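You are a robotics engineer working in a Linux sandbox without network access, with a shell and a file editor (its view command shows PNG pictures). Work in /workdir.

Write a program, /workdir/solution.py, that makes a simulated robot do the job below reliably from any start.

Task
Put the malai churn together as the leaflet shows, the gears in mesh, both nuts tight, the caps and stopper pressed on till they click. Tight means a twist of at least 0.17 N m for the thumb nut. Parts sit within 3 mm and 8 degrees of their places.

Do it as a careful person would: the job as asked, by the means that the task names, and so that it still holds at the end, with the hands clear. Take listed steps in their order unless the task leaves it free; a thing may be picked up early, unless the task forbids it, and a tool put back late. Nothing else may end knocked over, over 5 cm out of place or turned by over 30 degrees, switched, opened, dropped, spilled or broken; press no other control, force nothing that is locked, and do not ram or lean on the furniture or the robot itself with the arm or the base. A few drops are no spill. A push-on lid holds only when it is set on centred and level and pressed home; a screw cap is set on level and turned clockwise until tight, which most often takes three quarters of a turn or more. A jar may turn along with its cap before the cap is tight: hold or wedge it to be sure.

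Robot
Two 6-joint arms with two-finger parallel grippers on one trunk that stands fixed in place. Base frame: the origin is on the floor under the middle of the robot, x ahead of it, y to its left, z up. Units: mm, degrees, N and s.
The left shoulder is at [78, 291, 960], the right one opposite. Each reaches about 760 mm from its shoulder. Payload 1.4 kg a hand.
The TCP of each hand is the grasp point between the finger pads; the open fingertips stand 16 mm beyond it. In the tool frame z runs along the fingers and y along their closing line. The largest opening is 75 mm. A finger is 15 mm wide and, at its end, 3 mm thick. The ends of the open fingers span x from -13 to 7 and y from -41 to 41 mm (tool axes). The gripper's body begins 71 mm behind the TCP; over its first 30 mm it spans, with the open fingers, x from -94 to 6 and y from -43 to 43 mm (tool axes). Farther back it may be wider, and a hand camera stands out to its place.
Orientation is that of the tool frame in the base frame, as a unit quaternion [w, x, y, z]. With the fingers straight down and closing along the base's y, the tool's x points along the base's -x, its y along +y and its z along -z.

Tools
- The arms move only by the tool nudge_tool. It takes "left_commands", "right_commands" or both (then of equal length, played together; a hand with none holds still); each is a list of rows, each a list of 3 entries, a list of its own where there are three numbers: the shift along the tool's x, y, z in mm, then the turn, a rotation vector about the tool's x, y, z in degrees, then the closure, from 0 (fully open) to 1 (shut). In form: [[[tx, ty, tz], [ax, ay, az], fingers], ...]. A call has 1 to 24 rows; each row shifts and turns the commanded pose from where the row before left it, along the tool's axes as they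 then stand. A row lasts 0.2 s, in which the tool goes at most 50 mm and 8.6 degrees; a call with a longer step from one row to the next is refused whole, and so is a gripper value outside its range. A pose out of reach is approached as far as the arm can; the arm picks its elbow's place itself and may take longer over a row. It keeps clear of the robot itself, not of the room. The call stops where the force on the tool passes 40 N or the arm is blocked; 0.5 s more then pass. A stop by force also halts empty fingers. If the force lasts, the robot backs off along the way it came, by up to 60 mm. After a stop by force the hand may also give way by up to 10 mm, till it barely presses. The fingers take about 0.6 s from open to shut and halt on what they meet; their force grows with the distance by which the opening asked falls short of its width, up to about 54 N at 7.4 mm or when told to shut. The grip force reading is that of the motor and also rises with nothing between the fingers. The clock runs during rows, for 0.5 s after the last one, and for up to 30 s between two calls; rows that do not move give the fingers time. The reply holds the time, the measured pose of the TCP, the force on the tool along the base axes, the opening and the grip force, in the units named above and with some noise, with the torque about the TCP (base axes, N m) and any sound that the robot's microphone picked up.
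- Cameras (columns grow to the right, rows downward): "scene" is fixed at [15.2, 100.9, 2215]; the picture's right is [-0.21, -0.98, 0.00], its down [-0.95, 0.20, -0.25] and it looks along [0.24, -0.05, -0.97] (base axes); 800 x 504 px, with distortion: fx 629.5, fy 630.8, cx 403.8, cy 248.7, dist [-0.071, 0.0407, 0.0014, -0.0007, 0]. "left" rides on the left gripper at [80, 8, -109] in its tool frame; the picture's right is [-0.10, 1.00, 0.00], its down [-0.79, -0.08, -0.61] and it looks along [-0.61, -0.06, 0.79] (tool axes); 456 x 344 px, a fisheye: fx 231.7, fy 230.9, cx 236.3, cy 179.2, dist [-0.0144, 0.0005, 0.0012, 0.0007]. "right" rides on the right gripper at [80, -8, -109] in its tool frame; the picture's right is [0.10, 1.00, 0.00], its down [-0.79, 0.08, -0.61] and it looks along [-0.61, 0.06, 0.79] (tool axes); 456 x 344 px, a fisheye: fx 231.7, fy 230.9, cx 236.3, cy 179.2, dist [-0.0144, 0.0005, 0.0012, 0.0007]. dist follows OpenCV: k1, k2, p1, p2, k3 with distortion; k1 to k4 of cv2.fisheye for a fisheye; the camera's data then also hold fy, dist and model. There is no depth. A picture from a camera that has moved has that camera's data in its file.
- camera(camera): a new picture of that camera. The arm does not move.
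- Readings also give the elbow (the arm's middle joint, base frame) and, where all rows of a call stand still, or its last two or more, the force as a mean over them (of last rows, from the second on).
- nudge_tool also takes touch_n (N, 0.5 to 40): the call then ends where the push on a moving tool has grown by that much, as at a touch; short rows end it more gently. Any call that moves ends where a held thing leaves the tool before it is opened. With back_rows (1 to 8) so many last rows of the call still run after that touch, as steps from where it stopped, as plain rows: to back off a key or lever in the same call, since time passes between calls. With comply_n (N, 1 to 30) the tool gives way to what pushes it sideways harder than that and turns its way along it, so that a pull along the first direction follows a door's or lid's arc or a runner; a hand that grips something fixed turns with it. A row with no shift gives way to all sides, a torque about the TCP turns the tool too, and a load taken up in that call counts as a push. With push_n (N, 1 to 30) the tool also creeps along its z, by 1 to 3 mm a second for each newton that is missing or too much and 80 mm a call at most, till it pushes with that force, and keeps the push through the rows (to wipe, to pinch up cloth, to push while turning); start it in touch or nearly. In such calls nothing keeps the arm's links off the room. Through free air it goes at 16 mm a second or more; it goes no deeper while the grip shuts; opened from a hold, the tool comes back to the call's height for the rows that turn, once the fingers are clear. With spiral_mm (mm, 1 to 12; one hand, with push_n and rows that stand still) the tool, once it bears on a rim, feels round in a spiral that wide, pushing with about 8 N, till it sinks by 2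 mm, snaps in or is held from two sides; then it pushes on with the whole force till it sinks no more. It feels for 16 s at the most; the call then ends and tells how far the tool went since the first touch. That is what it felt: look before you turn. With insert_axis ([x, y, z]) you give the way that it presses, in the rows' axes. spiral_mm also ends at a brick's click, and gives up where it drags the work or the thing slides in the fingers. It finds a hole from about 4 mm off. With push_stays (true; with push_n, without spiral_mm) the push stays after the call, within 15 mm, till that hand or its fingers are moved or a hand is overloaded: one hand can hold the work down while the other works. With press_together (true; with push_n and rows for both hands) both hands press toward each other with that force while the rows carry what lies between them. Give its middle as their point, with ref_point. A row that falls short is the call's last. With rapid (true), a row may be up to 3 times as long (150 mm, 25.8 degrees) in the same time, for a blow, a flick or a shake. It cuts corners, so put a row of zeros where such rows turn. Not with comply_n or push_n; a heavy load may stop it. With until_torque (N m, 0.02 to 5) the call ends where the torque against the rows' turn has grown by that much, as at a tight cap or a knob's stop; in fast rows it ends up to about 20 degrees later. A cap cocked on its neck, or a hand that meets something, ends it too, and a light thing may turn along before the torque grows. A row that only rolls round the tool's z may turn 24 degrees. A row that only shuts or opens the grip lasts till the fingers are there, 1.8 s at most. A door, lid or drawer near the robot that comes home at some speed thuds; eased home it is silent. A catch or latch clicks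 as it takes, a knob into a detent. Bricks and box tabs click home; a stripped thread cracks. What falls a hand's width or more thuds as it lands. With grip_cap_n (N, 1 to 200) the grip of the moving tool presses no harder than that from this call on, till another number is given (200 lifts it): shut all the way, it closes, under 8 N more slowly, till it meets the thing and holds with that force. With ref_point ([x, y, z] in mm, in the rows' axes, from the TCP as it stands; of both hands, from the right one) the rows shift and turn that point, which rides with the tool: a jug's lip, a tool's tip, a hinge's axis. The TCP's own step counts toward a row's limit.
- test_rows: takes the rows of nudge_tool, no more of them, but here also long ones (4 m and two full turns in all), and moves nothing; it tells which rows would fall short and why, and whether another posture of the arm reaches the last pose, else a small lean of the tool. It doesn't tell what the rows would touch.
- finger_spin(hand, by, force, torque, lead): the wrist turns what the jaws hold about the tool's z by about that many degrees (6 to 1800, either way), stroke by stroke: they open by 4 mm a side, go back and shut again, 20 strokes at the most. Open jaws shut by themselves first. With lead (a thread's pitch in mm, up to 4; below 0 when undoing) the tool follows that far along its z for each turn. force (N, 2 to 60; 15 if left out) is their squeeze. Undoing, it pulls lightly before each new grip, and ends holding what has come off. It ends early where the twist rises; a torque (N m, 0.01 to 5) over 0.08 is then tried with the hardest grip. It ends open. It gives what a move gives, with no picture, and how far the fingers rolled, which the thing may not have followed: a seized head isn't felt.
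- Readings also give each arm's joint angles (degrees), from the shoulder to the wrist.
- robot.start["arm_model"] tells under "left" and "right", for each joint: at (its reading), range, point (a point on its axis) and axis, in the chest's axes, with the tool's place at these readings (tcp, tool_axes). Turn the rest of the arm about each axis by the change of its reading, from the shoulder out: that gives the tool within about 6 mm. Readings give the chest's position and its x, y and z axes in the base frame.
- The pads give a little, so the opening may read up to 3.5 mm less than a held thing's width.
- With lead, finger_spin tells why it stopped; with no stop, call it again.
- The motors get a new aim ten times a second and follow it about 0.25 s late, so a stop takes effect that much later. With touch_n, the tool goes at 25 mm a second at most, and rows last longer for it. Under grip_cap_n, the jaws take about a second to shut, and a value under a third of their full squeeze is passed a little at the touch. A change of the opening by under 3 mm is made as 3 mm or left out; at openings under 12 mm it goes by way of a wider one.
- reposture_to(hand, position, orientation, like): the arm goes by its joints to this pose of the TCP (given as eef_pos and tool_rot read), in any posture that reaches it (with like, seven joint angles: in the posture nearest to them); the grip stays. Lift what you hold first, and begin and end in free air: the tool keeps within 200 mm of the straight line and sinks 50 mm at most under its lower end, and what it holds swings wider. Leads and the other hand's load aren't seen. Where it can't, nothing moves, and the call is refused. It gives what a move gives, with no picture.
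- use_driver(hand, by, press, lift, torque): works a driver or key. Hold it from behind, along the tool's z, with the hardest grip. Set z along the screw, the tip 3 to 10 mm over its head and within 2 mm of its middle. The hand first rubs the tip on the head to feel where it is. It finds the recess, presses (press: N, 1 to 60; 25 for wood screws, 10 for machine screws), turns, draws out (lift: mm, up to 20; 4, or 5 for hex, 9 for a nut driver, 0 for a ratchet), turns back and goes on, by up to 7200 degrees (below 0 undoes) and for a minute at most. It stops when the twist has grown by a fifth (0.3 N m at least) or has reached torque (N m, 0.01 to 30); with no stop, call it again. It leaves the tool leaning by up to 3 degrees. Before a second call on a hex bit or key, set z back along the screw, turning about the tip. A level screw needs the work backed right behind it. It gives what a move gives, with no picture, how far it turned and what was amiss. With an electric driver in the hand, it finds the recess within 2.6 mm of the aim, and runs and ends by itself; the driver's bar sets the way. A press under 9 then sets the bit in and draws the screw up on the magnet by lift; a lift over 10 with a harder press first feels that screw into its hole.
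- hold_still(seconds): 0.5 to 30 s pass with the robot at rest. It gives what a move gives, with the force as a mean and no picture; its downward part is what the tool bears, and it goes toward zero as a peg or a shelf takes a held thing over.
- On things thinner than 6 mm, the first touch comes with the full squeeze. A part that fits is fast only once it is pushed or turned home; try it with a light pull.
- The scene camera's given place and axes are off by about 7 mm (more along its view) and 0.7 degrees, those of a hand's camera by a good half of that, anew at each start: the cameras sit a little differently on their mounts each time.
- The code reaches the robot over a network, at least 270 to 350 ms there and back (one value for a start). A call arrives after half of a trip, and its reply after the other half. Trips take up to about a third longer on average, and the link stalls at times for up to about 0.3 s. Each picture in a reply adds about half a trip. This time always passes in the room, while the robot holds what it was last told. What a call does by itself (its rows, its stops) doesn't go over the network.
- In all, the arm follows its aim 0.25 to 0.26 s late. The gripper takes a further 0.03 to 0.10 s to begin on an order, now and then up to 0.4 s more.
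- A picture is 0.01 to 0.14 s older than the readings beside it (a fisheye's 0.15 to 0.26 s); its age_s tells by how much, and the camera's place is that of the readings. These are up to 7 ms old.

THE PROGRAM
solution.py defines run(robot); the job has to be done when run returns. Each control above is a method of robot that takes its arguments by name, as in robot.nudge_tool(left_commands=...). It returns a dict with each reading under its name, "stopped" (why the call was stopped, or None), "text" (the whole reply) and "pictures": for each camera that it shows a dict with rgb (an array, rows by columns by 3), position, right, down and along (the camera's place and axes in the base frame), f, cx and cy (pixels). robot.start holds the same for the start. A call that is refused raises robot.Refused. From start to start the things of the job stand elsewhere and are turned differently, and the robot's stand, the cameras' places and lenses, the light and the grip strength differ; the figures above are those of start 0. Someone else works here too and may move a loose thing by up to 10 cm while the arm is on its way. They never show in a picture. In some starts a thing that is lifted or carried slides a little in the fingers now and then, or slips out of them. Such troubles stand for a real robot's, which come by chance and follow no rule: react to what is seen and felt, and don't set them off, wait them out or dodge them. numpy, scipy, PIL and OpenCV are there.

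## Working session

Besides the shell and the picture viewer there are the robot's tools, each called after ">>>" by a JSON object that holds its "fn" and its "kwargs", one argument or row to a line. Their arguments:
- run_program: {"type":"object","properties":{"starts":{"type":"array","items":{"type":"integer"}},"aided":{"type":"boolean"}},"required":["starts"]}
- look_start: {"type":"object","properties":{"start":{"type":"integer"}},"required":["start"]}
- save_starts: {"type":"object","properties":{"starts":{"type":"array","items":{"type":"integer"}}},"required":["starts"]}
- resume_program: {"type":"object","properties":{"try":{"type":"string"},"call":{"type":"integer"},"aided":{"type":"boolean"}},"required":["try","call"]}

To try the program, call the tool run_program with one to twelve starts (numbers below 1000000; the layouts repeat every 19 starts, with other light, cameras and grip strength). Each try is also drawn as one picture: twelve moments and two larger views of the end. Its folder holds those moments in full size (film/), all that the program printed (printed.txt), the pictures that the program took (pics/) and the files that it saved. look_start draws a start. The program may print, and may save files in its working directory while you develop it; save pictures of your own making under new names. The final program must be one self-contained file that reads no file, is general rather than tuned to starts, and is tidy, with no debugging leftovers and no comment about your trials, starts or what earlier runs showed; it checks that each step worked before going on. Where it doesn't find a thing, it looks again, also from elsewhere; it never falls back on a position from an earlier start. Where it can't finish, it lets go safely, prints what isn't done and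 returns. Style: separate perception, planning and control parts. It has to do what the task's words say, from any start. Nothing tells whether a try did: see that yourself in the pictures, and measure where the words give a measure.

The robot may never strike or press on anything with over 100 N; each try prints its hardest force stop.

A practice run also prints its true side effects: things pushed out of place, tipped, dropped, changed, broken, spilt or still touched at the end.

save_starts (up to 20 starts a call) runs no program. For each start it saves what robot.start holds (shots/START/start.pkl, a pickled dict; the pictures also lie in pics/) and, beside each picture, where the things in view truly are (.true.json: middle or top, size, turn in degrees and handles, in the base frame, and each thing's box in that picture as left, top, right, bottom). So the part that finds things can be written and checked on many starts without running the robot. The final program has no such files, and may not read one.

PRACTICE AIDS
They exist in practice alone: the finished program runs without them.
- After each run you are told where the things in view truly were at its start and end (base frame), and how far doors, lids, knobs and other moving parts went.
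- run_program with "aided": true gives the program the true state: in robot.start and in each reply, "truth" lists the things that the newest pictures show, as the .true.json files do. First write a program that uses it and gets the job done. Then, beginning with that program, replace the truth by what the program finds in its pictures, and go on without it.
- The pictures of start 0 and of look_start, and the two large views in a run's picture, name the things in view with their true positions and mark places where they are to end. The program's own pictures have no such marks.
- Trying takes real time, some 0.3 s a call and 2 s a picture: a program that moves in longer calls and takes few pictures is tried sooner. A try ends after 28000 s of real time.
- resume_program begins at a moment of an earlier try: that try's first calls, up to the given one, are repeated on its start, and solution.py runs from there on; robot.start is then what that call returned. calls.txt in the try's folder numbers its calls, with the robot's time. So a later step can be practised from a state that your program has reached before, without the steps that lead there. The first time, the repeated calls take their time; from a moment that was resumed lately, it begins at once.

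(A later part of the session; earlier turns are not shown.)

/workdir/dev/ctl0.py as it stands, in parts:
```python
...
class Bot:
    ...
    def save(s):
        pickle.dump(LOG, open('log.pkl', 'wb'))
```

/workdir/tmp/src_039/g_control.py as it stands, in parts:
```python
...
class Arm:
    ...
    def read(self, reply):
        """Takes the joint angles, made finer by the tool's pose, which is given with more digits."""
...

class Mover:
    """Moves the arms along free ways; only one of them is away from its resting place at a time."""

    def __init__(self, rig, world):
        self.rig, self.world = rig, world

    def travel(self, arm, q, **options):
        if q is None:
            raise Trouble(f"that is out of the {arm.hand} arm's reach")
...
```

>>> {"fn": "run_program", "kwargs": {
  "starts": [169,117,106,107,108,109,110,111,102,103,101,114]
}}

```text
start 169: the program ran to its end; ended at 2144 s after 1091 calls; force stops 0; side effects: none; picture: runs/039_start169/film.png
truly, at the start (base frame, mm): churn pot middle [251.0, 104.0, 792.0], turned -125.0 degrees; churn spindle middle [243.0, 377.0, 810.0], turned -80.0 degrees; churn paddle middle [188.0, 441.0, 759.0], turned 28.0 degrees; churn paddle middle [233.0, 560.0, 759.0], turned 126.0 degrees; paddle spacer middle [323.0, 348.0, 754.0], turned -94.0 degrees; churn lid middle [388.0, 530.0, 769.0], turned -166.0 degrees; brass bush middle [298.0, -166.0, 757.0], turned 61.0 degrees; small gear middle [331.0, -107.0, 759.0], turned -142.0 degrees; thrust ring middle [245.0, -77.0, 752.0], turned -72.0 degrees; crank gear middle [411.0, -132.0, 771.0], turned -139.0 degrees; axle cap middle [418.0, -215.0, 757.0], turned -91.0 degrees; spindle cap middle [167.0, -162.0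, 747.0], turned -100.0 degrees; filler stopper middle [305.0, -216.0, 758.0], turned -95.0 degrees; thumb nut middle [257.0, -145.0, 757.0], turned -107.0 degrees; thumb nut middle [456.0, -250.0, 757.0], turned 39.0 degrees; gear board middle [340.0, -153.0, 745.0], turned -95.0 degrees
truly, at the end (base frame, mm): churn pot middle [287.0, 52.0, 792.0], turned -50.0 degrees; churn spindle middle [287.0, 52.0, 806.0], turned -119.0 degrees; churn lid middle [286.0, 52.0, 844.0], turned 130.0 degrees; brass bush middle [287.0, 52.0, 832.0], turned 78.0 degrees; small gear middle [287.0, 52.0, 848.0], turned -117.0 degrees; thrust ring middle [253.0, 24.0, 838.0], turned -92.0 degrees; crank gear middle [253.0, 24.0, 861.0], turned 129.0 degrees; axle cap middle [253.0, 23.0, 861.0], turned -53.0 degrees; spindle cap middle [287.0, 52.0, 865.0], turned -132.0 degrees; filler stopper middle [314.0, 75.0, 833.0], turned -69.0 degrees; thumb nut middle [334.0, -4.0, 838.0], turned -126.0 degrees; thumb nut middle [240.0, 108.0, 838.0], turned 64.0 degrees; paddle board middle [320.0, 461.0, 754.0], turned -80.0 degrees; gear board middle [340.0, -153.0, 745.0], turned -95.0 degrees
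The churn is put together.

start 117: the program ran to its end; ended at 2002 s after 1026 calls; force stops 0; side effects: none; picture: runs/039_start117/film.png
truly, at the start (base frame, mm): churn pot middle [486.0, 119.0, 792.0], turned -28.0 degrees; churn spindle middle [373.0, 361.0, 810.0], turned -92.0 degrees; churn paddle middle [300.0, 459.0, 751.0], turned 80.0 degrees; churn paddle middle [438.0, 575.0, 751.0], turned -141.0 degrees; paddle spacer middle [334.0, 276.0, 744.0], turned 168.0 degrees; churn lid middle [553.0, 343.0, 769.0], turned -171.0 degrees; brass bush middle [469.0, -152.0, 757.0], turned -10.0 degrees; small gear middle [421.0, -65.0, 759.0], turned 61.0 degrees; thrust ring middle [423.0, -177.0, 752.0], turned 71.0 degrees; crank gear middle [317.0, -130.0, 769.0], turned 94.0 degrees; axle cap middle [600.0, -102.0, 757.0], turned -104.0 degrees; spindle cap middle [387.0, -182.0, 757.0], turned 5.0 degrees; filler stopper middle [391.0, -241.0, 758.0], turned 149.0 degrees; thumb nut middle [389.0, -140.0, 757.0], turned -27.0 degrees; thumb nut middle [601.0, -250.0, 757.0], turned -41.0 degrees; gear board middle [467.0, -160.0, 745.0], turned -90.0 degrees
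truly, at the end (base frame, mm): churn pot middle [346.0, 35.0, 792.0], turned -47.0 degrees; churn spindle middle [346.0, 35.0, 806.0], turned -111.0 degrees; churn lid middle [346.0, 35.0, 844.0], turned 133.0 degrees; brass bush middle [346.0, 35.0, 832.0], turned 9.0 degrees; small gear middle [346.0, 35.0, 848.0], turned -115.0 degrees; thrust ring middle [314.0, 5.0, 838.0], turned 88.0 degrees; crank gear middle [313.0, 5.0, 861.0], turned 132.0 degrees; axle cap middle [313.0, 5.0, 861.0], turned -65.0 degrees; spindle cap middle [346.0, 35.0, 865.0], turned 33.0 degrees; filler stopper middle [372.0, 59.0, 833.0], turned 165.0 degrees; thumb nut middle [296.0, 89.0, 838.0], turned -18.0 degrees; thumb nut middle [396.0, -18.0, 838.0], turned -31.0 degrees; paddle board middle [465.0, 428.0, 754.0], turned -92.0 degrees; gear board middle [467.0, -160.0, 745.0], turned -90.0 degrees
The churn is put together.

start 106: the program ran to its end; ended at 2319 s after 1167 calls; force stops 0; side effects: none; picture: runs/039_start106/film.png
truly, at the start (base frame, mm): churn pot middle [479.0, 50.0, 792.0], turned 143.0 degrees; churn spindle middle [439.0, 337.0, 810.0], turned -83.0 degrees; churn paddle middle [369.0, 268.0, 751.0], turned 62.0 degrees; churn paddle middle [446.0, 476.0, 759.0], turned 152.0 degrees; paddle spacer middle [616.0, 334.0, 754.0], turned -153.0 degrees; churn lid middle [607.0, 448.0, 769.0], turned -172.0 degrees; brass bush middle [506.0, -134.0, 757.0], turned 21.0 degrees; small gear middle [431.0, -230.0, 759.0], turned -69.0 degrees; thrust ring middle [417.0, -205.0, 752.0], turned -91.0 degrees; crank gear middle [588.0, -163.0, 771.0], turned -91.0 degrees; axle cap middle [648.0, -209.0, 757.0], turned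 45.0 degrees; spindle cap middle [510.0, -208.0, 757.0], turned 7.0 degrees; filler stopper middle [398.0, -153.0, 758.0], turned -176.0 degrees; thumb nut middle [633.0, -298.0, 757.0], turned -59.0 degrees; thumb nut middle [462.0, -289.0, 757.0], turned 2.0 degrees; paddle board middle [520.0, 417.0, 754.0], turned -83.0 degrees
truly, at the end (base frame, mm): churn pot middle [410.0, 1.0, 792.0], turned 143.0 degrees; churn lid middle [410.0, 0.0, 844.0], turned 143.0 degrees; small gear middle [410.0, 0.0, 848.0], turned 31.0 degrees; crank gear middle [383.0, -35.0, 861.0], turned 143.0 degrees; axle cap middle [383.0, -35.0, 861.0], turned 78.0 degrees; spindle cap middle [410.0, 0.0, 865.0], turned 30.0 degrees; filler stopper middle [432.0, 28.0, 833.0], turned -167.0 degrees; thumb nut middle [468.0, -43.0, 838.0], turned 8.0 degrees; thumb nut middle [352.0, 45.0, 838.0], turned 41.0 degrees; paddle board middle [521.0, 417.0, 754.0], turned -83.0 degrees; gear board middle [517.0, -217.0, 745.0], turned -91.0 degrees
The churn is put together.

start 107: the program ran to its end; ended at 1006 s after 811 calls; force stops 0; side effects: none; picture: runs/039_start107/film.png
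truly, at the start (base frame, mm): churn pot middle [363.0, 14.0, 792.0], turned -145.0 degrees; churn spindle middle [249.0, 200.0, 810.0], turned -92.0 degrees; churn paddle middle [211.0, 266.0, 759.0], turned -144.0 degrees; churn paddle middle [302.0, 308.0, 759.0], turned -92.0 degrees; paddle spacer middle [269.0, 415.0, 744.0], turned 89.0 degrees; churn lid middle [493.0, 318.0, 767.0], turned -134.0 degrees; brass bush middle [397.0, -363.0, 757.0], turned -119.0 degrees; small gear middle [455.0, -311.0, 759.0], turned 29.0 degrees; thrust ring middle [213.0, -369.0, 742.0], turned -158.0 degrees; crank gear middle [490.0, -229.0, 771.0], turned 30.0 degrees; axle cap middle [399.0, -307.0, 757.0], turned 101.0 degrees; spindle cap middle [235.0, -281.0, 757.0], turned 116.0 degrees; filler stopper middle [344.0, -286.0, 758.0], turned 66.0 degrees; thumb nut middle [278.0, -312.0, 757.0], turned 175.0 degrees; thumb nut middle [493.0, -369.0, 757.0], turned -46.0 degrees; gear board middle [366.0, -303.0, 745.0], turned -91.0 degrees
truly, at the end (base frame, mm): churn pot middle [273.0, -29.0, 792.0], turned -95.0 degrees; churn spindle middle [273.0, -29.0, 806.0], turned -160.0 degrees; churn lid middle [274.0, -30.0, 844.0], turned 85.0 degrees; brass bush middle [397.0, -363.0, 757.0], turned -119.0 degrees; small gear middle [455.0, -311.0, 759.0], turned 29.0 degrees; thrust ring middle [197.0, -419.0, 742.0], turned -159.0 degrees; crank gear middle [490.0, -229.0, 771.0], turned 30.0 degrees; axle cap middle [399.0, -307.0, 757.0], turned 101.0 degrees; spindle cap middle [235.0, -281.0, 757.0], turned 116.0 degrees; filler stopper middle [344.0, -286.0, 758.0], turned 66.0 degrees; thumb nut middle [278.0, -312.0, 757.0], turned 175.0 degrees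; thumb nut middle [493.0, -369.0, 757.0], turned -46.0 degrees; gear board middle [366.0, -303.0, 745.0], turned -91.0 degrees; paddle board middle [341.0, 267.0, 754.0], turned -92.0 degrees
While fitting the lid: the lid is not where it was
While fitting the ring: there is no free way for the right arm
While fitting the ring: there is no free way for the right arm
While fitting the ring: there is no free way for the right arm
While fitting the ring: there is no free way for the right arm
While fitting the ring: there is no free way for the right arm
While fitting the ring: there is no free way for the right arm
While fitting the ring: there is no free way for the right arm
While fitting the ring: there is no free way for the right arm
While fitting the ring: there is no free way for the right arm
While fitting the ring: there is no free way for the right arm
While fitting the ring: there is no free way for the right arm
Not fitted: ring, bush, stopper, nut, nut, crank, gear, spindle cap, axle cap

start 108: the program ran to its end; ended at 3617 s after 1919 calls; force stops 1, the hardest at 40 N; side effects: none; picture: runs/039_start108/film.png
truly, at the start (base frame, mm): churn pot middle [490.0, 30.0, 792.0], turned -22.0 degrees; churn spindle middle [398.0, 278.0, 810.0], turned -98.0 degrees; churn paddle middle [390.0, 436.0, 759.0], turned 40.0 degrees; churn paddle middle [460.0, 354.0, 759.0], turned -98.0 degrees; paddle spacer middle [497.0, 231.0, 754.0], turned -30.0 degrees; churn lid middle [581.0, 430.0, 769.0], turned -103.0 degrees; brass bush middle [541.0, -198.0, 757.0], turned -61.0 degrees; small gear middle [459.0, -326.0, 759.0], turned 176.0 degrees; thrust ring middle [474.0, -239.0, 752.0], turned -123.0 degrees; crank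 gear middle [635.0, -190.0, 771.0], turned -63.0 degrees; axle cap middle [377.0, -277.0, 747.0], turned -111.0 degrees; spindle cap middle [472.0, -192.0, 757.0], turned -91.0 degrees; filler stopper middle [561.0, -272.0, 758.0], turned 171.0 degrees; thumb nut middle [408.0, -232.0, 757.0], turned -14.0 degrees; thumb nut middle [658.0, -330.0, 757.0], turned 34.0 degrees; paddle board middle [496.0, 335.0, 754.0], turned -98.0 degrees
truly, at the end (base frame, mm): churn pot middle [411.0, -17.0, 792.0], turned -49.0 degrees; churn spindle middle [411.0, -17.0, 806.0], turned -116.0 degrees; churn lid middle [412.0, -17.0, 844.0], turned -49.0 degrees; brass bush middle [411.0, -17.0, 832.0], turned -41.0 degrees; small gear middle [411.0, -17.0, 848.0], turned 133.0 degrees; thrust ring middle [445.0, 12.0, 838.0], turned -83.0 degrees; crank gear middle [445.0, 12.0, 861.0], turned -49.0 degrees; axle cap middle [445.0, 12.0, 861.0], turned -160.0 degrees; spindle cap middle [411.0, -17.0, 865.0], turned -71.0 degrees; filler stopper middle [385.0, -41.0, 833.0], turned -146.0 degrees; thumb nut middle [363.0, 38.0, 838.0], turned 2.0 degrees; thumb nut middle [459.0, -72.0, 838.0], turned 34.0 degrees; paddle board middle [496.0, 336.0, 754.0], turned -98.0 degrees; gear board middle [541.0, -245.0, 745.0], turned -87.0 degrees
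While fitting the lid: that is out of the left arm's reach
While fitting the lid: that is out of the left arm's reach
While fitting the lid: the left arm cannot go straight on
While fitting the lid: the left arm cannot go straight on
While fitting the lid: that is out of the left arm's reach
While fitting the lid: the left arm cannot go straight on
While fitting the lid: that is out of the left arm's reach
While fitting the lid: the left arm fell short: stopped in row 9 (left hand): the force on the tool passed its limit at 40 N (the readings are from after the stop); the commanded pose is now the measured one
While fitting the lid: the left arm cannot go straight on
While fitting the stopper: the right arm cannot go straight on
The churn is put together.

start 109: the program ran to its end; ended at 1986 s after 995 calls; force stops 0; side effects: none; picture: runs/039_start109/film.png
truly, at the start (base frame, mm): churn pot middle [463.0, 108.0, 792.0], turned -148.0 degrees; churn spindle middle [397.0, 322.0, 810.0], turned -87.0 degrees; churn paddle middle [335.0, 429.0, 758.0], turned 137.0 degrees; churn paddle middle [357.0, 269.0, 759.0], turned -2.0 degrees; paddle spacer middle [512.0, 286.0, 754.0], turned -54.0 degrees; churn lid middle [610.0, 431.0, 769.0], turned 6.0 degrees; brass bush middle [423.0, -179.0, 757.0], turned -15.0 degrees; small gear middle [542.0, -262.0, 759.0], turned -14.0 degrees; thrust ring middle [452.0, -303.0, 752.0], turned 111.0 degrees; crank gear middle [318.0, -188.0, 768.0], turned 5.0 degrees; axle cap middle [573.0, -137.0, 757.0], turned 151.0 degrees; spindle cap middle [527.0, -130.0, 757.0], turned -68.0 degrees; filler stopper middle [467.0, -193.0, 758.0], turned 59.0 degrees; thumb nut middle [432.0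, -247.0, 757.0], turned -177.0 degrees; thumb nut middle [588.0, -216.0, 757.0], turned -54.0 degrees; gear board middle [469.0, -216.0, 745.0], turned -94.0 degrees
truly, at the end (base frame, mm): churn pot middle [360.0, -3.0, 792.0], turned 128.0 degrees; churn spindle middle [360.0, -3.0, 806.0], turned -112.0 degrees; churn lid middle [359.0, -3.0, 844.0], turned -52.0 degrees; brass bush middle [359.0, -3.0, 832.0], turned 17.0 degrees; small gear middle [359.0, -4.0, 848.0], turned -51.0 degrees; crank gear middle [394.0, 24.0, 861.0], turned -51.0 degrees; axle cap middle [394.0, 24.0, 861.0], turned 176.0 degrees; spindle cap middle [359.0, -3.0, 865.0], turned -41.0 degrees; filler stopper middle [331.0, -25.0, 833.0], turned 83.0 degrees; thumb nut middle [315.0, 54.0, 838.0], turned 138.0 degrees; thumb nut middle [405.0, -60.0, 838.0], turned -49.0 degrees; gear board middle [469.0, -216.0, 745.0], turned -94.0 degrees; paddle board middle [483.0, 398.0, 754.0], turned -87.0 degrees
While fitting the lid: the lid is not where it was
The churn is put together.

start 110: the program ran to its end; ended at 2276 s after 1173 calls; force stops 0; side effects: none; picture: runs/039_start110/film.png
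truly, at the start (base frame, mm): churn pot middle [427.0, -53.0, 792.0], turned -175.0 degrees; churn spindle middle [327.0, 150.0, 810.0], turned -90.0 degrees; churn paddle middle [388.0, 157.0, 759.0], turned 71.0 degrees; churn paddle middle [257.0, 315.0, 749.0], turned 113.0 degrees; paddle spacer middle [258.0, 222.0, 744.0], turned 162.0 degrees; churn lid middle [390.0, 356.0, 767.0], turned 175.0 degrees; brass bush middle [262.0, -311.0, 747.0], turned -175.0 degrees; small gear middle [402.0, -447.0, 759.0], turned -119.0 degrees; thrust ring middle [345.0, -369.0, 752.0], turned -48.0 degrees; crank gear middle [454.0, -335.0, 771.0], turned -9.0 degrees; axle cap middle [236.0, -433.0, 749.0], turned -103.0 degrees; spindle cap middle [288.0, -395.0, 757.0], turned -142.0 degrees; filler stopper middle [544.0, -317.0, 758.0], turned 90.0 degrees; thumb nut middle [268.0, -366.0, 752.0], turned 91.0 degrees; thumb nut middle [527.0, -371.0, 757.0], turned 84.0 degrees; paddle board middle [417.0, 220.0, 754.0], turned -90.0 degrees
truly, at the end (base frame, mm): churn pot middle [310.0, 7.0, 792.0], turned 132.0 degrees; churn lid middle [309.0, 8.0, 844.0], turned 132.0 degrees; small gear middle [310.0, 8.0, 848.0], turned -50.0 degrees; crank gear middle [276.0, -22.0, 861.0], turned 131.0 degrees; axle cap middle [276.0, -22.0, 861.0], turned -85.0 degrees; spindle cap middle [310.0, 8.0, 865.0], turned -71.0 degrees; filler stopper middle [336.0, 32.0, 833.0], turned 143.0 degrees; thumb nut middle [261.0, 62.0, 838.0], turned 136.0 degrees; thumb nut middle [359.0, -47.0, 838.0], turned 64.0 degrees; gear board middle [420.0, -364.0, 745.0], turned -88.0 degrees; paddle board middle [417.0, 220.0, 754.0], turned -90.0 degrees
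The churn is put together.

start 111: the program ran to its end; ended at 1838 s after 956 calls; force stops 0; side effects: none; picture: runs/039_start111/film.png
truly, at the start (base frame, mm): churn pot middle [474.0, 25.0, 792.0], turned 17.0 degrees; churn spindle middle [377.0, 250.0, 810.0], turned -90.0 degrees; churn paddle middle [510.0, 174.0, 756.0], turned -108.0 degrees; churn paddle middle [329.0, 307.0, 759.0], turned -18.0 degrees; paddle spacer middle [344.0, 464.0, 744.0], turned 44.0 degrees; churn lid middle [548.0, 401.0, 769.0], turned -103.0 degrees; brass bush middle [447.0, -234.0, 757.0], turned -116.0 degrees; small gear middle [600.0, -204.0, 759.0], turned 65.0 degrees; thrust ring middle [532.0, -227.0, 752.0], turned -134.0 degrees; crank gear middle [309.0, -294.0, 767.0], turned -168.0 degrees; axle cap middle [554.0, -308.0, 757.0], turned 31.0 degrees; spindle cap middle [449.0, -316.0, 757.0], turned 81.0 degrees; filler stopper middle [495.0, -286.0, 758.0], turned -137.0 degrees; thumb nut middle [401.0, -304.0, 757.0], turned 67.0 degrees; thumb nut middle [593.0, -267.0, 757.0], turned -107.0 degrees; paddle board middle [467.0, 320.0, 754.0], turned -90.0 degrees
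truly, at the end (base frame, mm): churn pot middle [354.0, 1.0, 792.0], turned -35.0 degrees; churn spindle middle [354.0, 1.0, 806.0], turned -95.0 degrees; churn lid middle [353.0, 1.0, 844.0], turned 145.0 degrees; brass bush middle [353.0, 1.0, 832.0], turned -93.0 degrees; small gear middle [354.0, 1.0, 848.0], turned 32.0 degrees; thrust ring middle [328.0, -36.0, 838.0], turned -109.0 degrees; crank gear middle [328.0, -36.0, 861.0], turned 146.0 degrees; axle cap middle [328.0, -35.0, 861.0], turned 73.0 degrees; spindle cap middle [354.0, 1.0, 865.0], turned 139.0 degrees; filler stopper middle [373.0, 30.0, 833.0], turned -95.0 degrees; thumb nut middle [294.0, 42.0, 838.0], turned 109.0 degrees; thumb nut middle [414.0, -41.0, 838.0], turned -85.0 degrees; paddle board middle [467.0, 320.0, 754.0], turned -90.0 degrees; gear board middle [469.0, -295.0, 745.0], turned -90.0 degrees
The churn is put together.

start 102: the program ran to its end; ended at 1875 s after 995 calls; force stops 0; side effects: none; picture: runs/039_start102/film.png
truly, at the start (base frame, mm): churn pot middle [456.0, -51.0, 792.0], turned 19.0 degrees; churn spindle middle [305.0, 169.0, 810.0], turned -92.0 degrees; churn paddle middle [280.0, 241.0, 759.0], turned -26.0 degrees; churn paddle middle [456.0, 123.0, 759.0], turned -166.0 degrees; paddle spacer middle [361.0, 198.0, 754.0], turned 69.0 degrees; churn lid middle [543.0, 294.0, 768.0], turned -21.0 degrees; brass bush middle [343.0, -412.0, 757.0], turned -159.0 degrees; small gear middle [264.0, -391.0, 749.0], turned 28.0 degrees; thrust ring middle [407.0, -424.0, 752.0], turned 144.0 degrees; crank gear middle [341.0, -274.0, 771.0], turned -171.0 degrees; axle cap middle [444.0, -344.0, 757.0], turned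 15.0 degrees; spindle cap middle [374.0, -364.0, 757.0], turned 121.0 degrees; filler stopper middle [437.0, -287.0, 758.0], turned 91.0 degrees; thumb nut middle [543.0, -269.0, 757.0], turned 95.0 degrees; thumb nut middle [508.0, -316.0, 757.0], turned -77.0 degrees; gear board middle [441.0, -339.0, 745.0], turned -92.0 degrees
truly, at the end (base frame, mm): churn pot middle [311.0, 3.0, 792.0], turned -33.0 degrees; churn spindle middle [311.0, 3.0, 806.0], turned -101.0 degrees; churn lid middle [311.0, 3.0, 844.0], turned -33.0 degrees; brass bush middle [311.0, 3.0, 832.0], turned -102.0 degrees; small gear middle [311.0, 2.0, 848.0], turned 79.0 degrees; crank gear middle [335.0, 40.0, 861.0], turned -33.0 degrees; axle cap middle [335.0, 40.0, 861.0], turned 73.0 degrees; spindle cap middle [311.0, 3.0, 865.0], turned -173.0 degrees; filler stopper middle [291.0, -27.0, 833.0], turned 150.0 degrees; thumb nut middle [373.0, -37.0, 838.0], turned 81.0 degrees; thumb nut middle [250.0, 43.0, 838.0], turned -19.0 degrees; paddle board middle [397.0, 236.0, 754.0], turned -92.0 degrees; gear board middle [441.0, -339.0, 745.0], turned -92.0 degrees
The churn is put together.

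start 103: the program ran to its end; ended at 2246 s after 1144 calls; force stops 0; side effects: none; picture: runs/039_start103/film.png
truly, at the start (base frame, mm): churn pot middle [393.0, 57.0, 792.0], turned 23.0 degrees; churn spindle middle [315.0, 278.0, 810.0], turned -102.0 degrees; churn paddle middle [282.0, 313.0, 759.0], turned 77.0 degrees; churn paddle middle [386.0, 376.0, 759.0], turned -102.0 degrees; paddle spacer middle [620.0, 115.0, 744.0], turned 124.0 degrees; churn lid middle [529.0, 327.0, 769.0], turned -171.0 degrees; brass bush middle [261.0, -318.0, 751.0], turned 88.0 degrees; small gear middle [357.0, -302.0, 759.0], turned -98.0 degrees; thrust ring middle [363.0, -180.0, 752.0], turned 161.0 degrees; crank gear middle [457.0, -244.0, 771.0], turned -161.0 degrees; axle cap middle [386.0, -355.0, 757.0], turned 141.0 degrees; spindle cap middle [523.0, -206.0, 757.0], turned 92.0 degrees; filler stopper middle [561.0, -304.0, 752.0], turned 60.0 degrees; thumb nut middle [275.0, -244.0, 757.0], turned 162.0 degrees; thumb nut middle [534.0, -243.0, 757.0], turned -180.0 degrees; gear board middle [410.0, -272.0, 745.0], turned -88.0 degrees
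truly, at the end (base frame, mm): churn pot middle [311.0, 1.0, 792.0], turned -54.0 degrees; churn spindle middle [311.0, 1.0, 806.0], turned -114.0 degrees; churn lid middle [310.0, 1.0, 844.0], turned 126.0 degrees; brass bush middle [311.0, 1.0, 832.0], turned 84.0 degrees; small gear middle [311.0, 2.0, 848.0], turned -54.0 degrees; crank gear middle [275.0, -25.0, 861.0], turned 127.0 degrees; axle cap middle [275.0, -25.0, 861.0], turned -166.0 degrees; spindle cap middle [311.0, 1.0, 865.0], turned 75.0 degrees; filler stopper middle [340.0, 22.0, 833.0], turned 130.0 degrees; thumb nut middle [268.0, 60.0, 838.0], turned -159.0 degrees; thumb nut middle [353.0, -58.0, 838.0], turned 140.0 degrees; paddle board middle [418.0, 329.0, 754.0], turned -102.0 degrees; gear board middle [410.0, -272.0, 745.0], turned -88.0 degrees
While fitting the bush: the right arm fell short: out of reach
While fitting the spindle cap: the spindle cap does not go into its place
The churn is put together.

start 101: the program ran to its end; ended at 2282 s after 1129 calls; force stops 0; side effects: none; picture: runs/039_start101/film.png
truly, at the start (base frame, mm): churn pot middle [398.0, 57.0, 792.0], turned -7.0 degrees; churn spindle middle [323.0, 270.0, 810.0], turned -98.0 degrees; churn paddle middle [293.0, 471.0, 758.0], turned -11.0 degrees; churn paddle middle [278.0, 393.0, 749.0], turned -103.0 degrees; paddle spacer middle [249.0, 247.0, 744.0], turned 96.0 degrees; churn lid middle [455.0, 418.0, 769.0], turned 163.0 degrees; brass bush middle [264.0, -157.0, 757.0], turned 60.0 degrees; small gear middle [397.0, -185.0, 759.0], turned -24.0 degrees; thrust ring middle [372.0, -182.0, 752.0], turned 98.0 degrees; crank gear middle [467.0, -177.0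, 771.0], turned 89.0 degrees; axle cap middle [352.0, -245.0, 757.0], turned -28.0 degrees; spindle cap middle [353.0, -285.0, 757.0], turned -77.0 degrees; filler stopper middle [260.0, -297.0, 751.0], turned -29.0 degrees; thumb nut middle [469.0, -297.0, 757.0], turned 40.0 degrees; thumb nut middle [321.0, -188.0, 757.0], turned 174.0 degrees; gear board middle [406.0, -211.0, 745.0], turned -86.0 degrees
truly, at the end (base frame, mm): churn pot middle [314.0, 5.0, 792.0], turned -36.0 degrees; churn lid middle [314.0, 4.0, 844.0], turned 144.0 degrees; small gear middle [315.0, 5.0, 848.0], turned -34.0 degrees; crank gear middle [288.0, -31.0, 861.0], turned 143.0 degrees; axle cap middle [288.0, -31.0, 861.0], turned 28.0 degrees; spindle cap middle [315.0, 5.0, 865.0], turned -24.0 degrees; filler stopper middle [335.0, 33.0, 833.0], turned -46.0 degrees; thumb nut middle [373.0, -38.0, 838.0], turned 69.0 degrees; thumb nut middle [255.0, 48.0, 838.0], turned -163.0 degrees; paddle board middle [422.0, 327.0, 754.0], turned -98.0 degrees; gear board middle [406.0, -211.0, 745.0], turned -86.0 degrees
While fitting the paddle: the paddle is not where it was
The churn is put together.

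start 114: the program ran to its end; ended at 2243 s after 1138 calls; force stops 0; side effects: none; picture: runs/039_start114/film.png
truly, at the start (base frame, mm): churn pot middle [466.0, 73.0, 792.0], turned 178.0 degrees; churn spindle middle [370.0, 305.0, 810.0], turned -98.0 degrees; churn paddle middle [317.0, 383.0, 751.0], turned -140.0 degrees; churn paddle middle [323.0, 510.0, 751.0], turned -102.0 degrees; paddle spacer middle [464.0, 241.0, 754.0], turned 150.0 degrees; churn lid middle [554.0, 442.0, 769.0], turned 140.0 degrees; brass bush middle [470.0, -218.0, 757.0], turned -141.0 degrees; small gear middle [319.0, -231.0, 755.0], turned 2.0 degrees; thrust ring middle [517.0, -281.0, 752.0], turned -73.0 degrees; crank gear middle [481.0, -139.0, 771.0], turned -35.0 degrees; axle cap middle [412.0, -178.0, 757.0], turned 89.0 degrees; spindle cap middle [311.0, -189.0, 747.0], turned 47.0 degrees; filler stopper middle [580.0, -266.0, 758.0], turned -159.0 degrees; thumb nut middle [396.0, -268.0, 757.0], turned -164.0 degrees; thumb nut middle [604.0, -131.0, 757.0], turned -16.0 degrees; paddle board middle [470.0, 361.0, 754.0], turned -98.0 degrees
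truly, at the end (base frame, mm): churn pot middle [362.0, 3.0, 792.0], turned 128.0 degrees; churn spindle middle [362.0, 3.0, 806.0], turned -116.0 degrees; churn lid middle [362.0, 3.0, 844.0], turned 128.0 degrees; brass bush middle [362.0, 3.0, 832.0], turned -117.0 degrees; small gear middle [362.0, 3.0, 848.0], turned -56.0 degrees; thrust ring middle [327.0, -24.0, 838.0], turned -37.0 degrees; crank gear middle [327.0, -25.0, 861.0], turned 130.0 degrees; axle cap middle [327.0, -24.0, 861.0], turned 106.0 degrees; spindle cap middle [362.0, 3.0, 865.0], turned 94.0 degrees; filler stopper middle [390.0, 25.0, 833.0], turned -61.0 degrees; thumb nut middle [317.0, 61.0, 838.0], turned -122.0 degrees; thumb nut middle [407.0, -54.0, 838.0], turned -5.0 degrees; paddle board middle [470.0, 361.0, 754.0], turned -98.0 degrees; gear board middle [467.0, -210.0, 745.0], turned -90.0 degrees
While fitting the stopper: the stopper does not go into its place
The churn is put together.
```

```bash
cd /workdir; md5sum solution.py; tail -40 runs/039_start107/calls.txt | tr '\n' ';'; echo; python3 - <<'E'
import glob,os
from PIL import Image, ImageDraw
fs=sorted(glob.glob('runs/039_start107/pics/*.png'), key=lambda f:int(os.path.basename(f).split('_')[0]))
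sel=fs[-20:]
W=Image.new('RGB',(342*5,258*4))
for i,f in enumerate(sel[:20]):
    im=Image.open(f).convert('RGB').resize((342,258))
    ImageDraw.Draw(im).text((4,4),os.path.basename(f)[:-4],fill=(255,255,0))
    W.paste(im,((i%5)*342,(i//5)*258))
W.save('tmp/s107.png')
E
python3 - <<'E'
s=open('/workdir/src/g_control.py').read()
i=s.index('class Mover'); print(s[i:])
E
```

```text
0838052c8d0e179372c9689e5f8276a5  solution.py
772 987.2 s test_rows;773 987.6 s test_rows;774 987.9 s test_rows;775 988.2 s test_rows;776 988.5 s test_rows;777 988.9 s test_rows;778 989.2 s test_rows;779 989.5 s test_rows;780 989.9 s test_rows;781 990.2 s test_rows;782 990.5 s test_rows;783 990.8 s test_rows;784 991.1 s test_rows;785 991.5 s test_rows;786 991.9 s test_rows;787 992.2 s test_rows;788 992.5 s test_rows;789 993.7 s test_rows;790 994.1 s test_rows;791 994.4 s test_rows;792 994.7 s test_rows;793 995.0 s test_rows;794 995.3 s test_rows;795 995.6 s test_rows;796 995.9 s test_rows;797 996.2 s test_rows;798 996.6 s test_rows;799 996.9 s test_rows;800 997.2 s test_rows;801 997.6 s test_rows;802 997.9 s test_rows;803 998.2 s test_rows;804 998.5 s test_rows;805 998.8 s test_rows;806 999.1 s test_rows;807 999.5 s test_rows;808 999.8 s test_rows;809 1000.1 s test_rows;810 1000.5 s test_rows;811 1006.0 s nudge_tool;
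class Mover:
    """Moves the arms along free ways; only one of them is away from its resting place at a time."""

    def __init__(self, rig, world):
        self.rig, self.world = rig, world

    def travel(self, arm, q, **options):
        if q is None:
            raise Trouble(f"that is out of the {arm.hand} arm's reach")
        if q is not arm.home:
            self.park(self.rig.other(arm))
        planner = Planner(self.world, arm)
        legs = planner.route(arm.q, q, **options) or planner.detour(arm.q, q)
        if legs is None:
            raise Trouble(f"there is no free way for the {arm.hand} arm")
        arm.refresh()
        arm.follow(*legs)

    def travel_to(self, arm, T, **options):
        self.travel(arm, arm.kin.ik(T, 0.0), **options)

    def park(self, arm):
        if np.abs(arm.q - arm.home).max() > 4:
            self.travel(arm, arm.home)

    def glide(self, arm, T, pace=0.5, free=True, **options):
        leg = Planner(self.world, arm).straight(arm.T, T)
        if leg is None:
            raise Trouble(f"the {arm.hand} arm cannot go straight on")
        arm.follow(leg, pace=pace, free=free, **options)

    def rise(self, arm, by):
        leg = Planner(self.world, arm).raised(arm.q, arm.T[2, 3] + by)
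        if leg:
            arm.follow(leg, pace=0.5, free=False)

    def lower(self, arm, T):
        """Goes down to T in stages, so that the force stays low if the part sticks."""
        for _ in range(8):
            above = arm.T[2, 3] - T[2, 3]
            self.glide(arm, shifted(T, EZ * max(0.0, above - 24)), 0.3, False)
            sank = above - (arm.T[2, 3] - T[2, 3])
            log(' lower %.1f %.1f' % (above, sank), arm.force)  #D
            if above <= 24 or sank < 12:
                break
```

View /workdir/runs/039_start107/film.png

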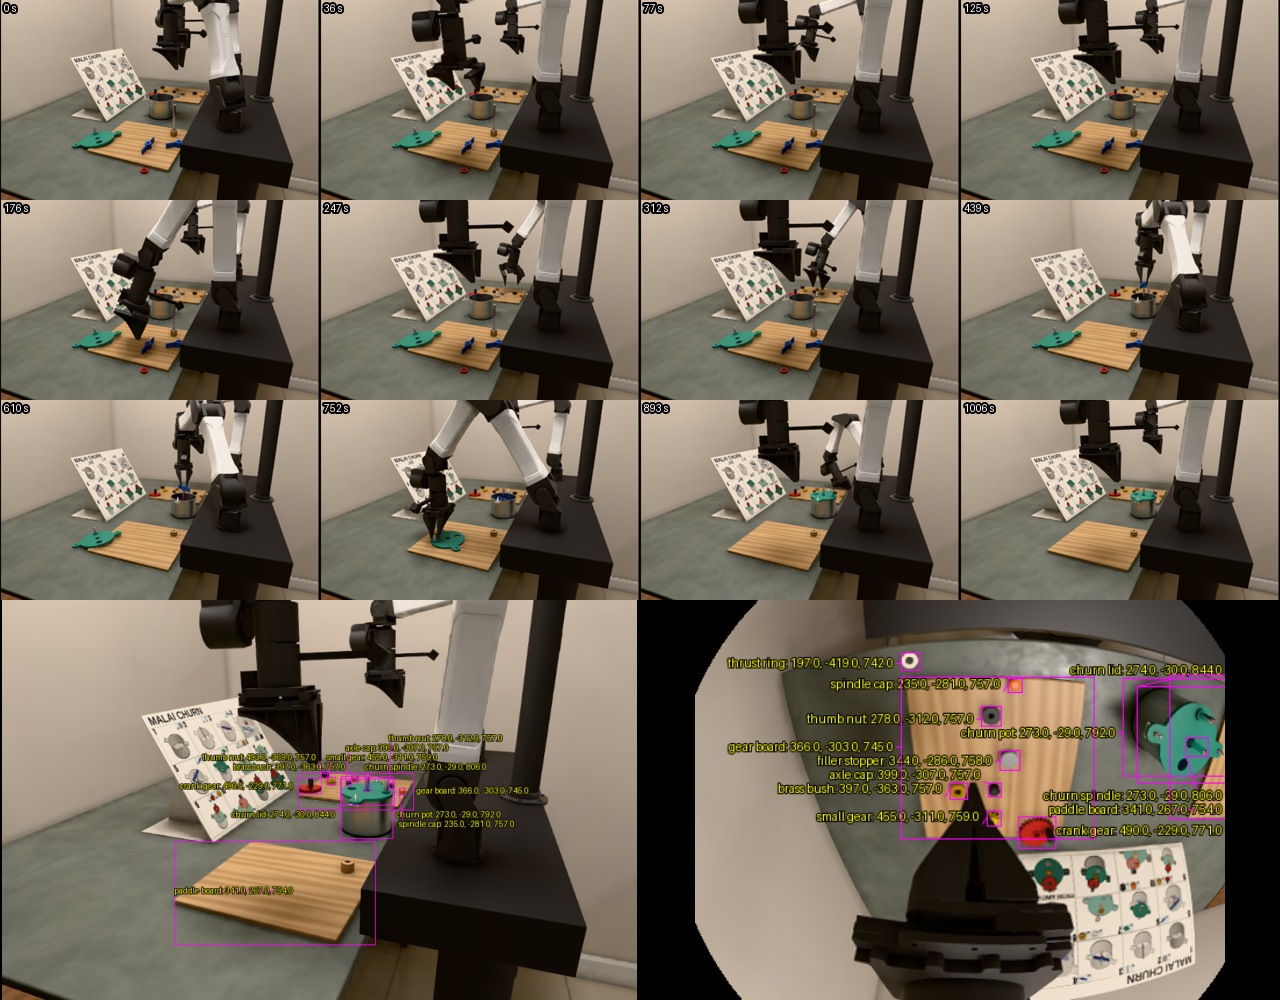

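View /workdir/tmp/s107.png

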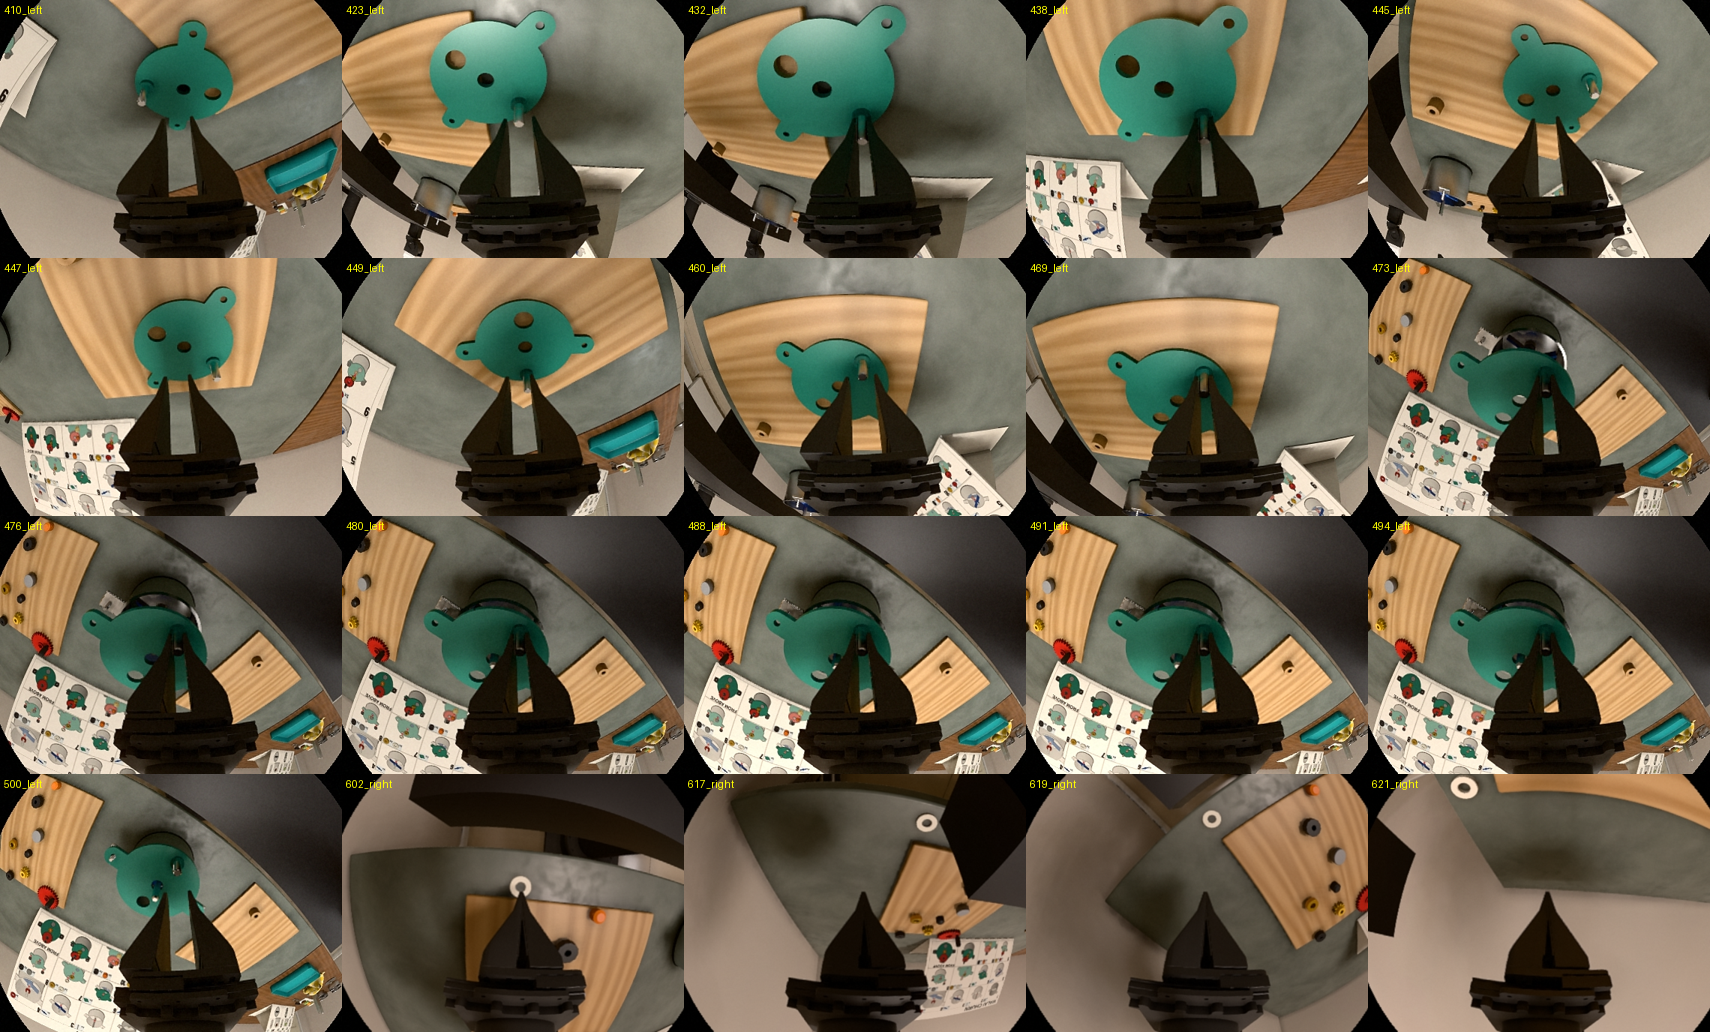

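```bash
cd /workdir; cmp solution.py runs/039_start114/solution.py && echo "same file as tested"; python3 - <<'E'
import glob,os
from PIL import Image, ImageDraw
W=Image.new('RGB',(456*4,344*3))
for i,s in enumerate([169,117,106,108,109,110,111,102,103,101,114]):
    fs=sorted(glob.glob(f'runs/039_start{s}/pics/*.png'), key=lambda f:int(os.path.basename(f).split('_')[0]))
    im=Image.open(fs[-1]).convert('RGB').resize((456,344))
    ImageDraw.Draw(im).text((4,4),str(s),fill=(255,255,0))
    W.paste(im,((i%4)*456,(i//4)*344))
W.save('tmp/end039.png')
E
```

```text
same file as tested
```

View /workdir/tmp/end039.png

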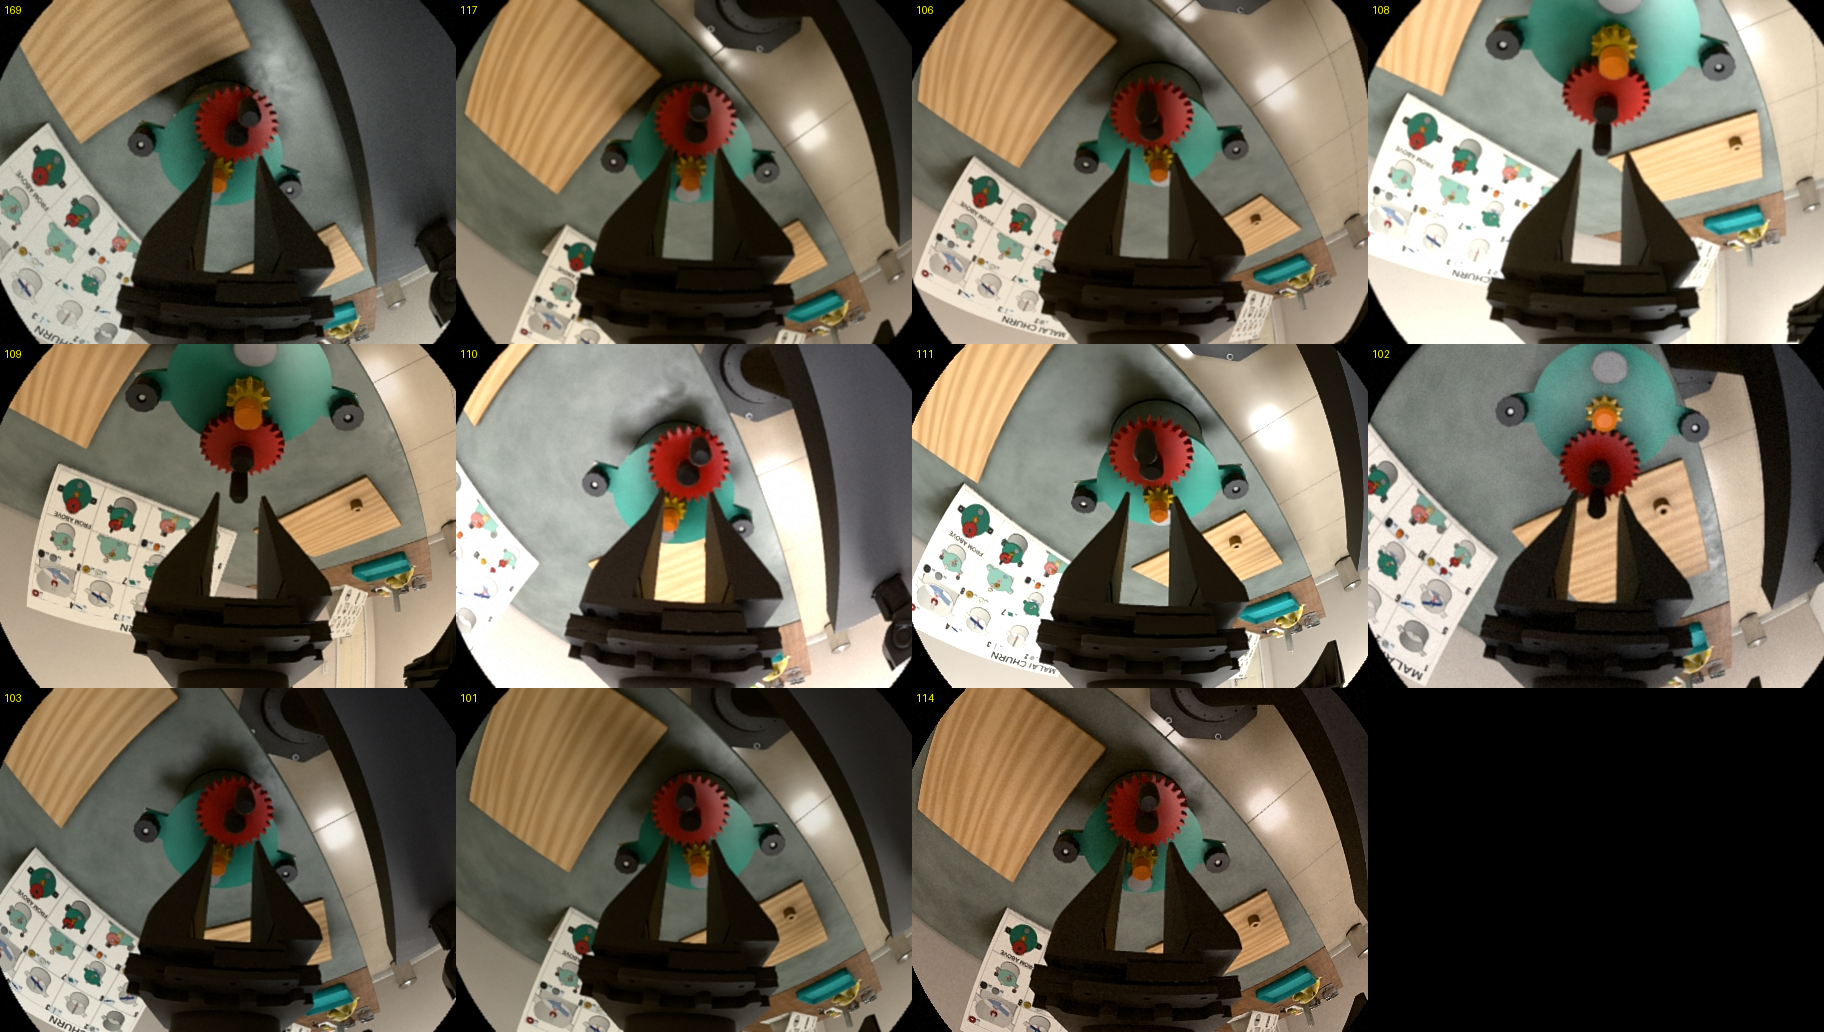

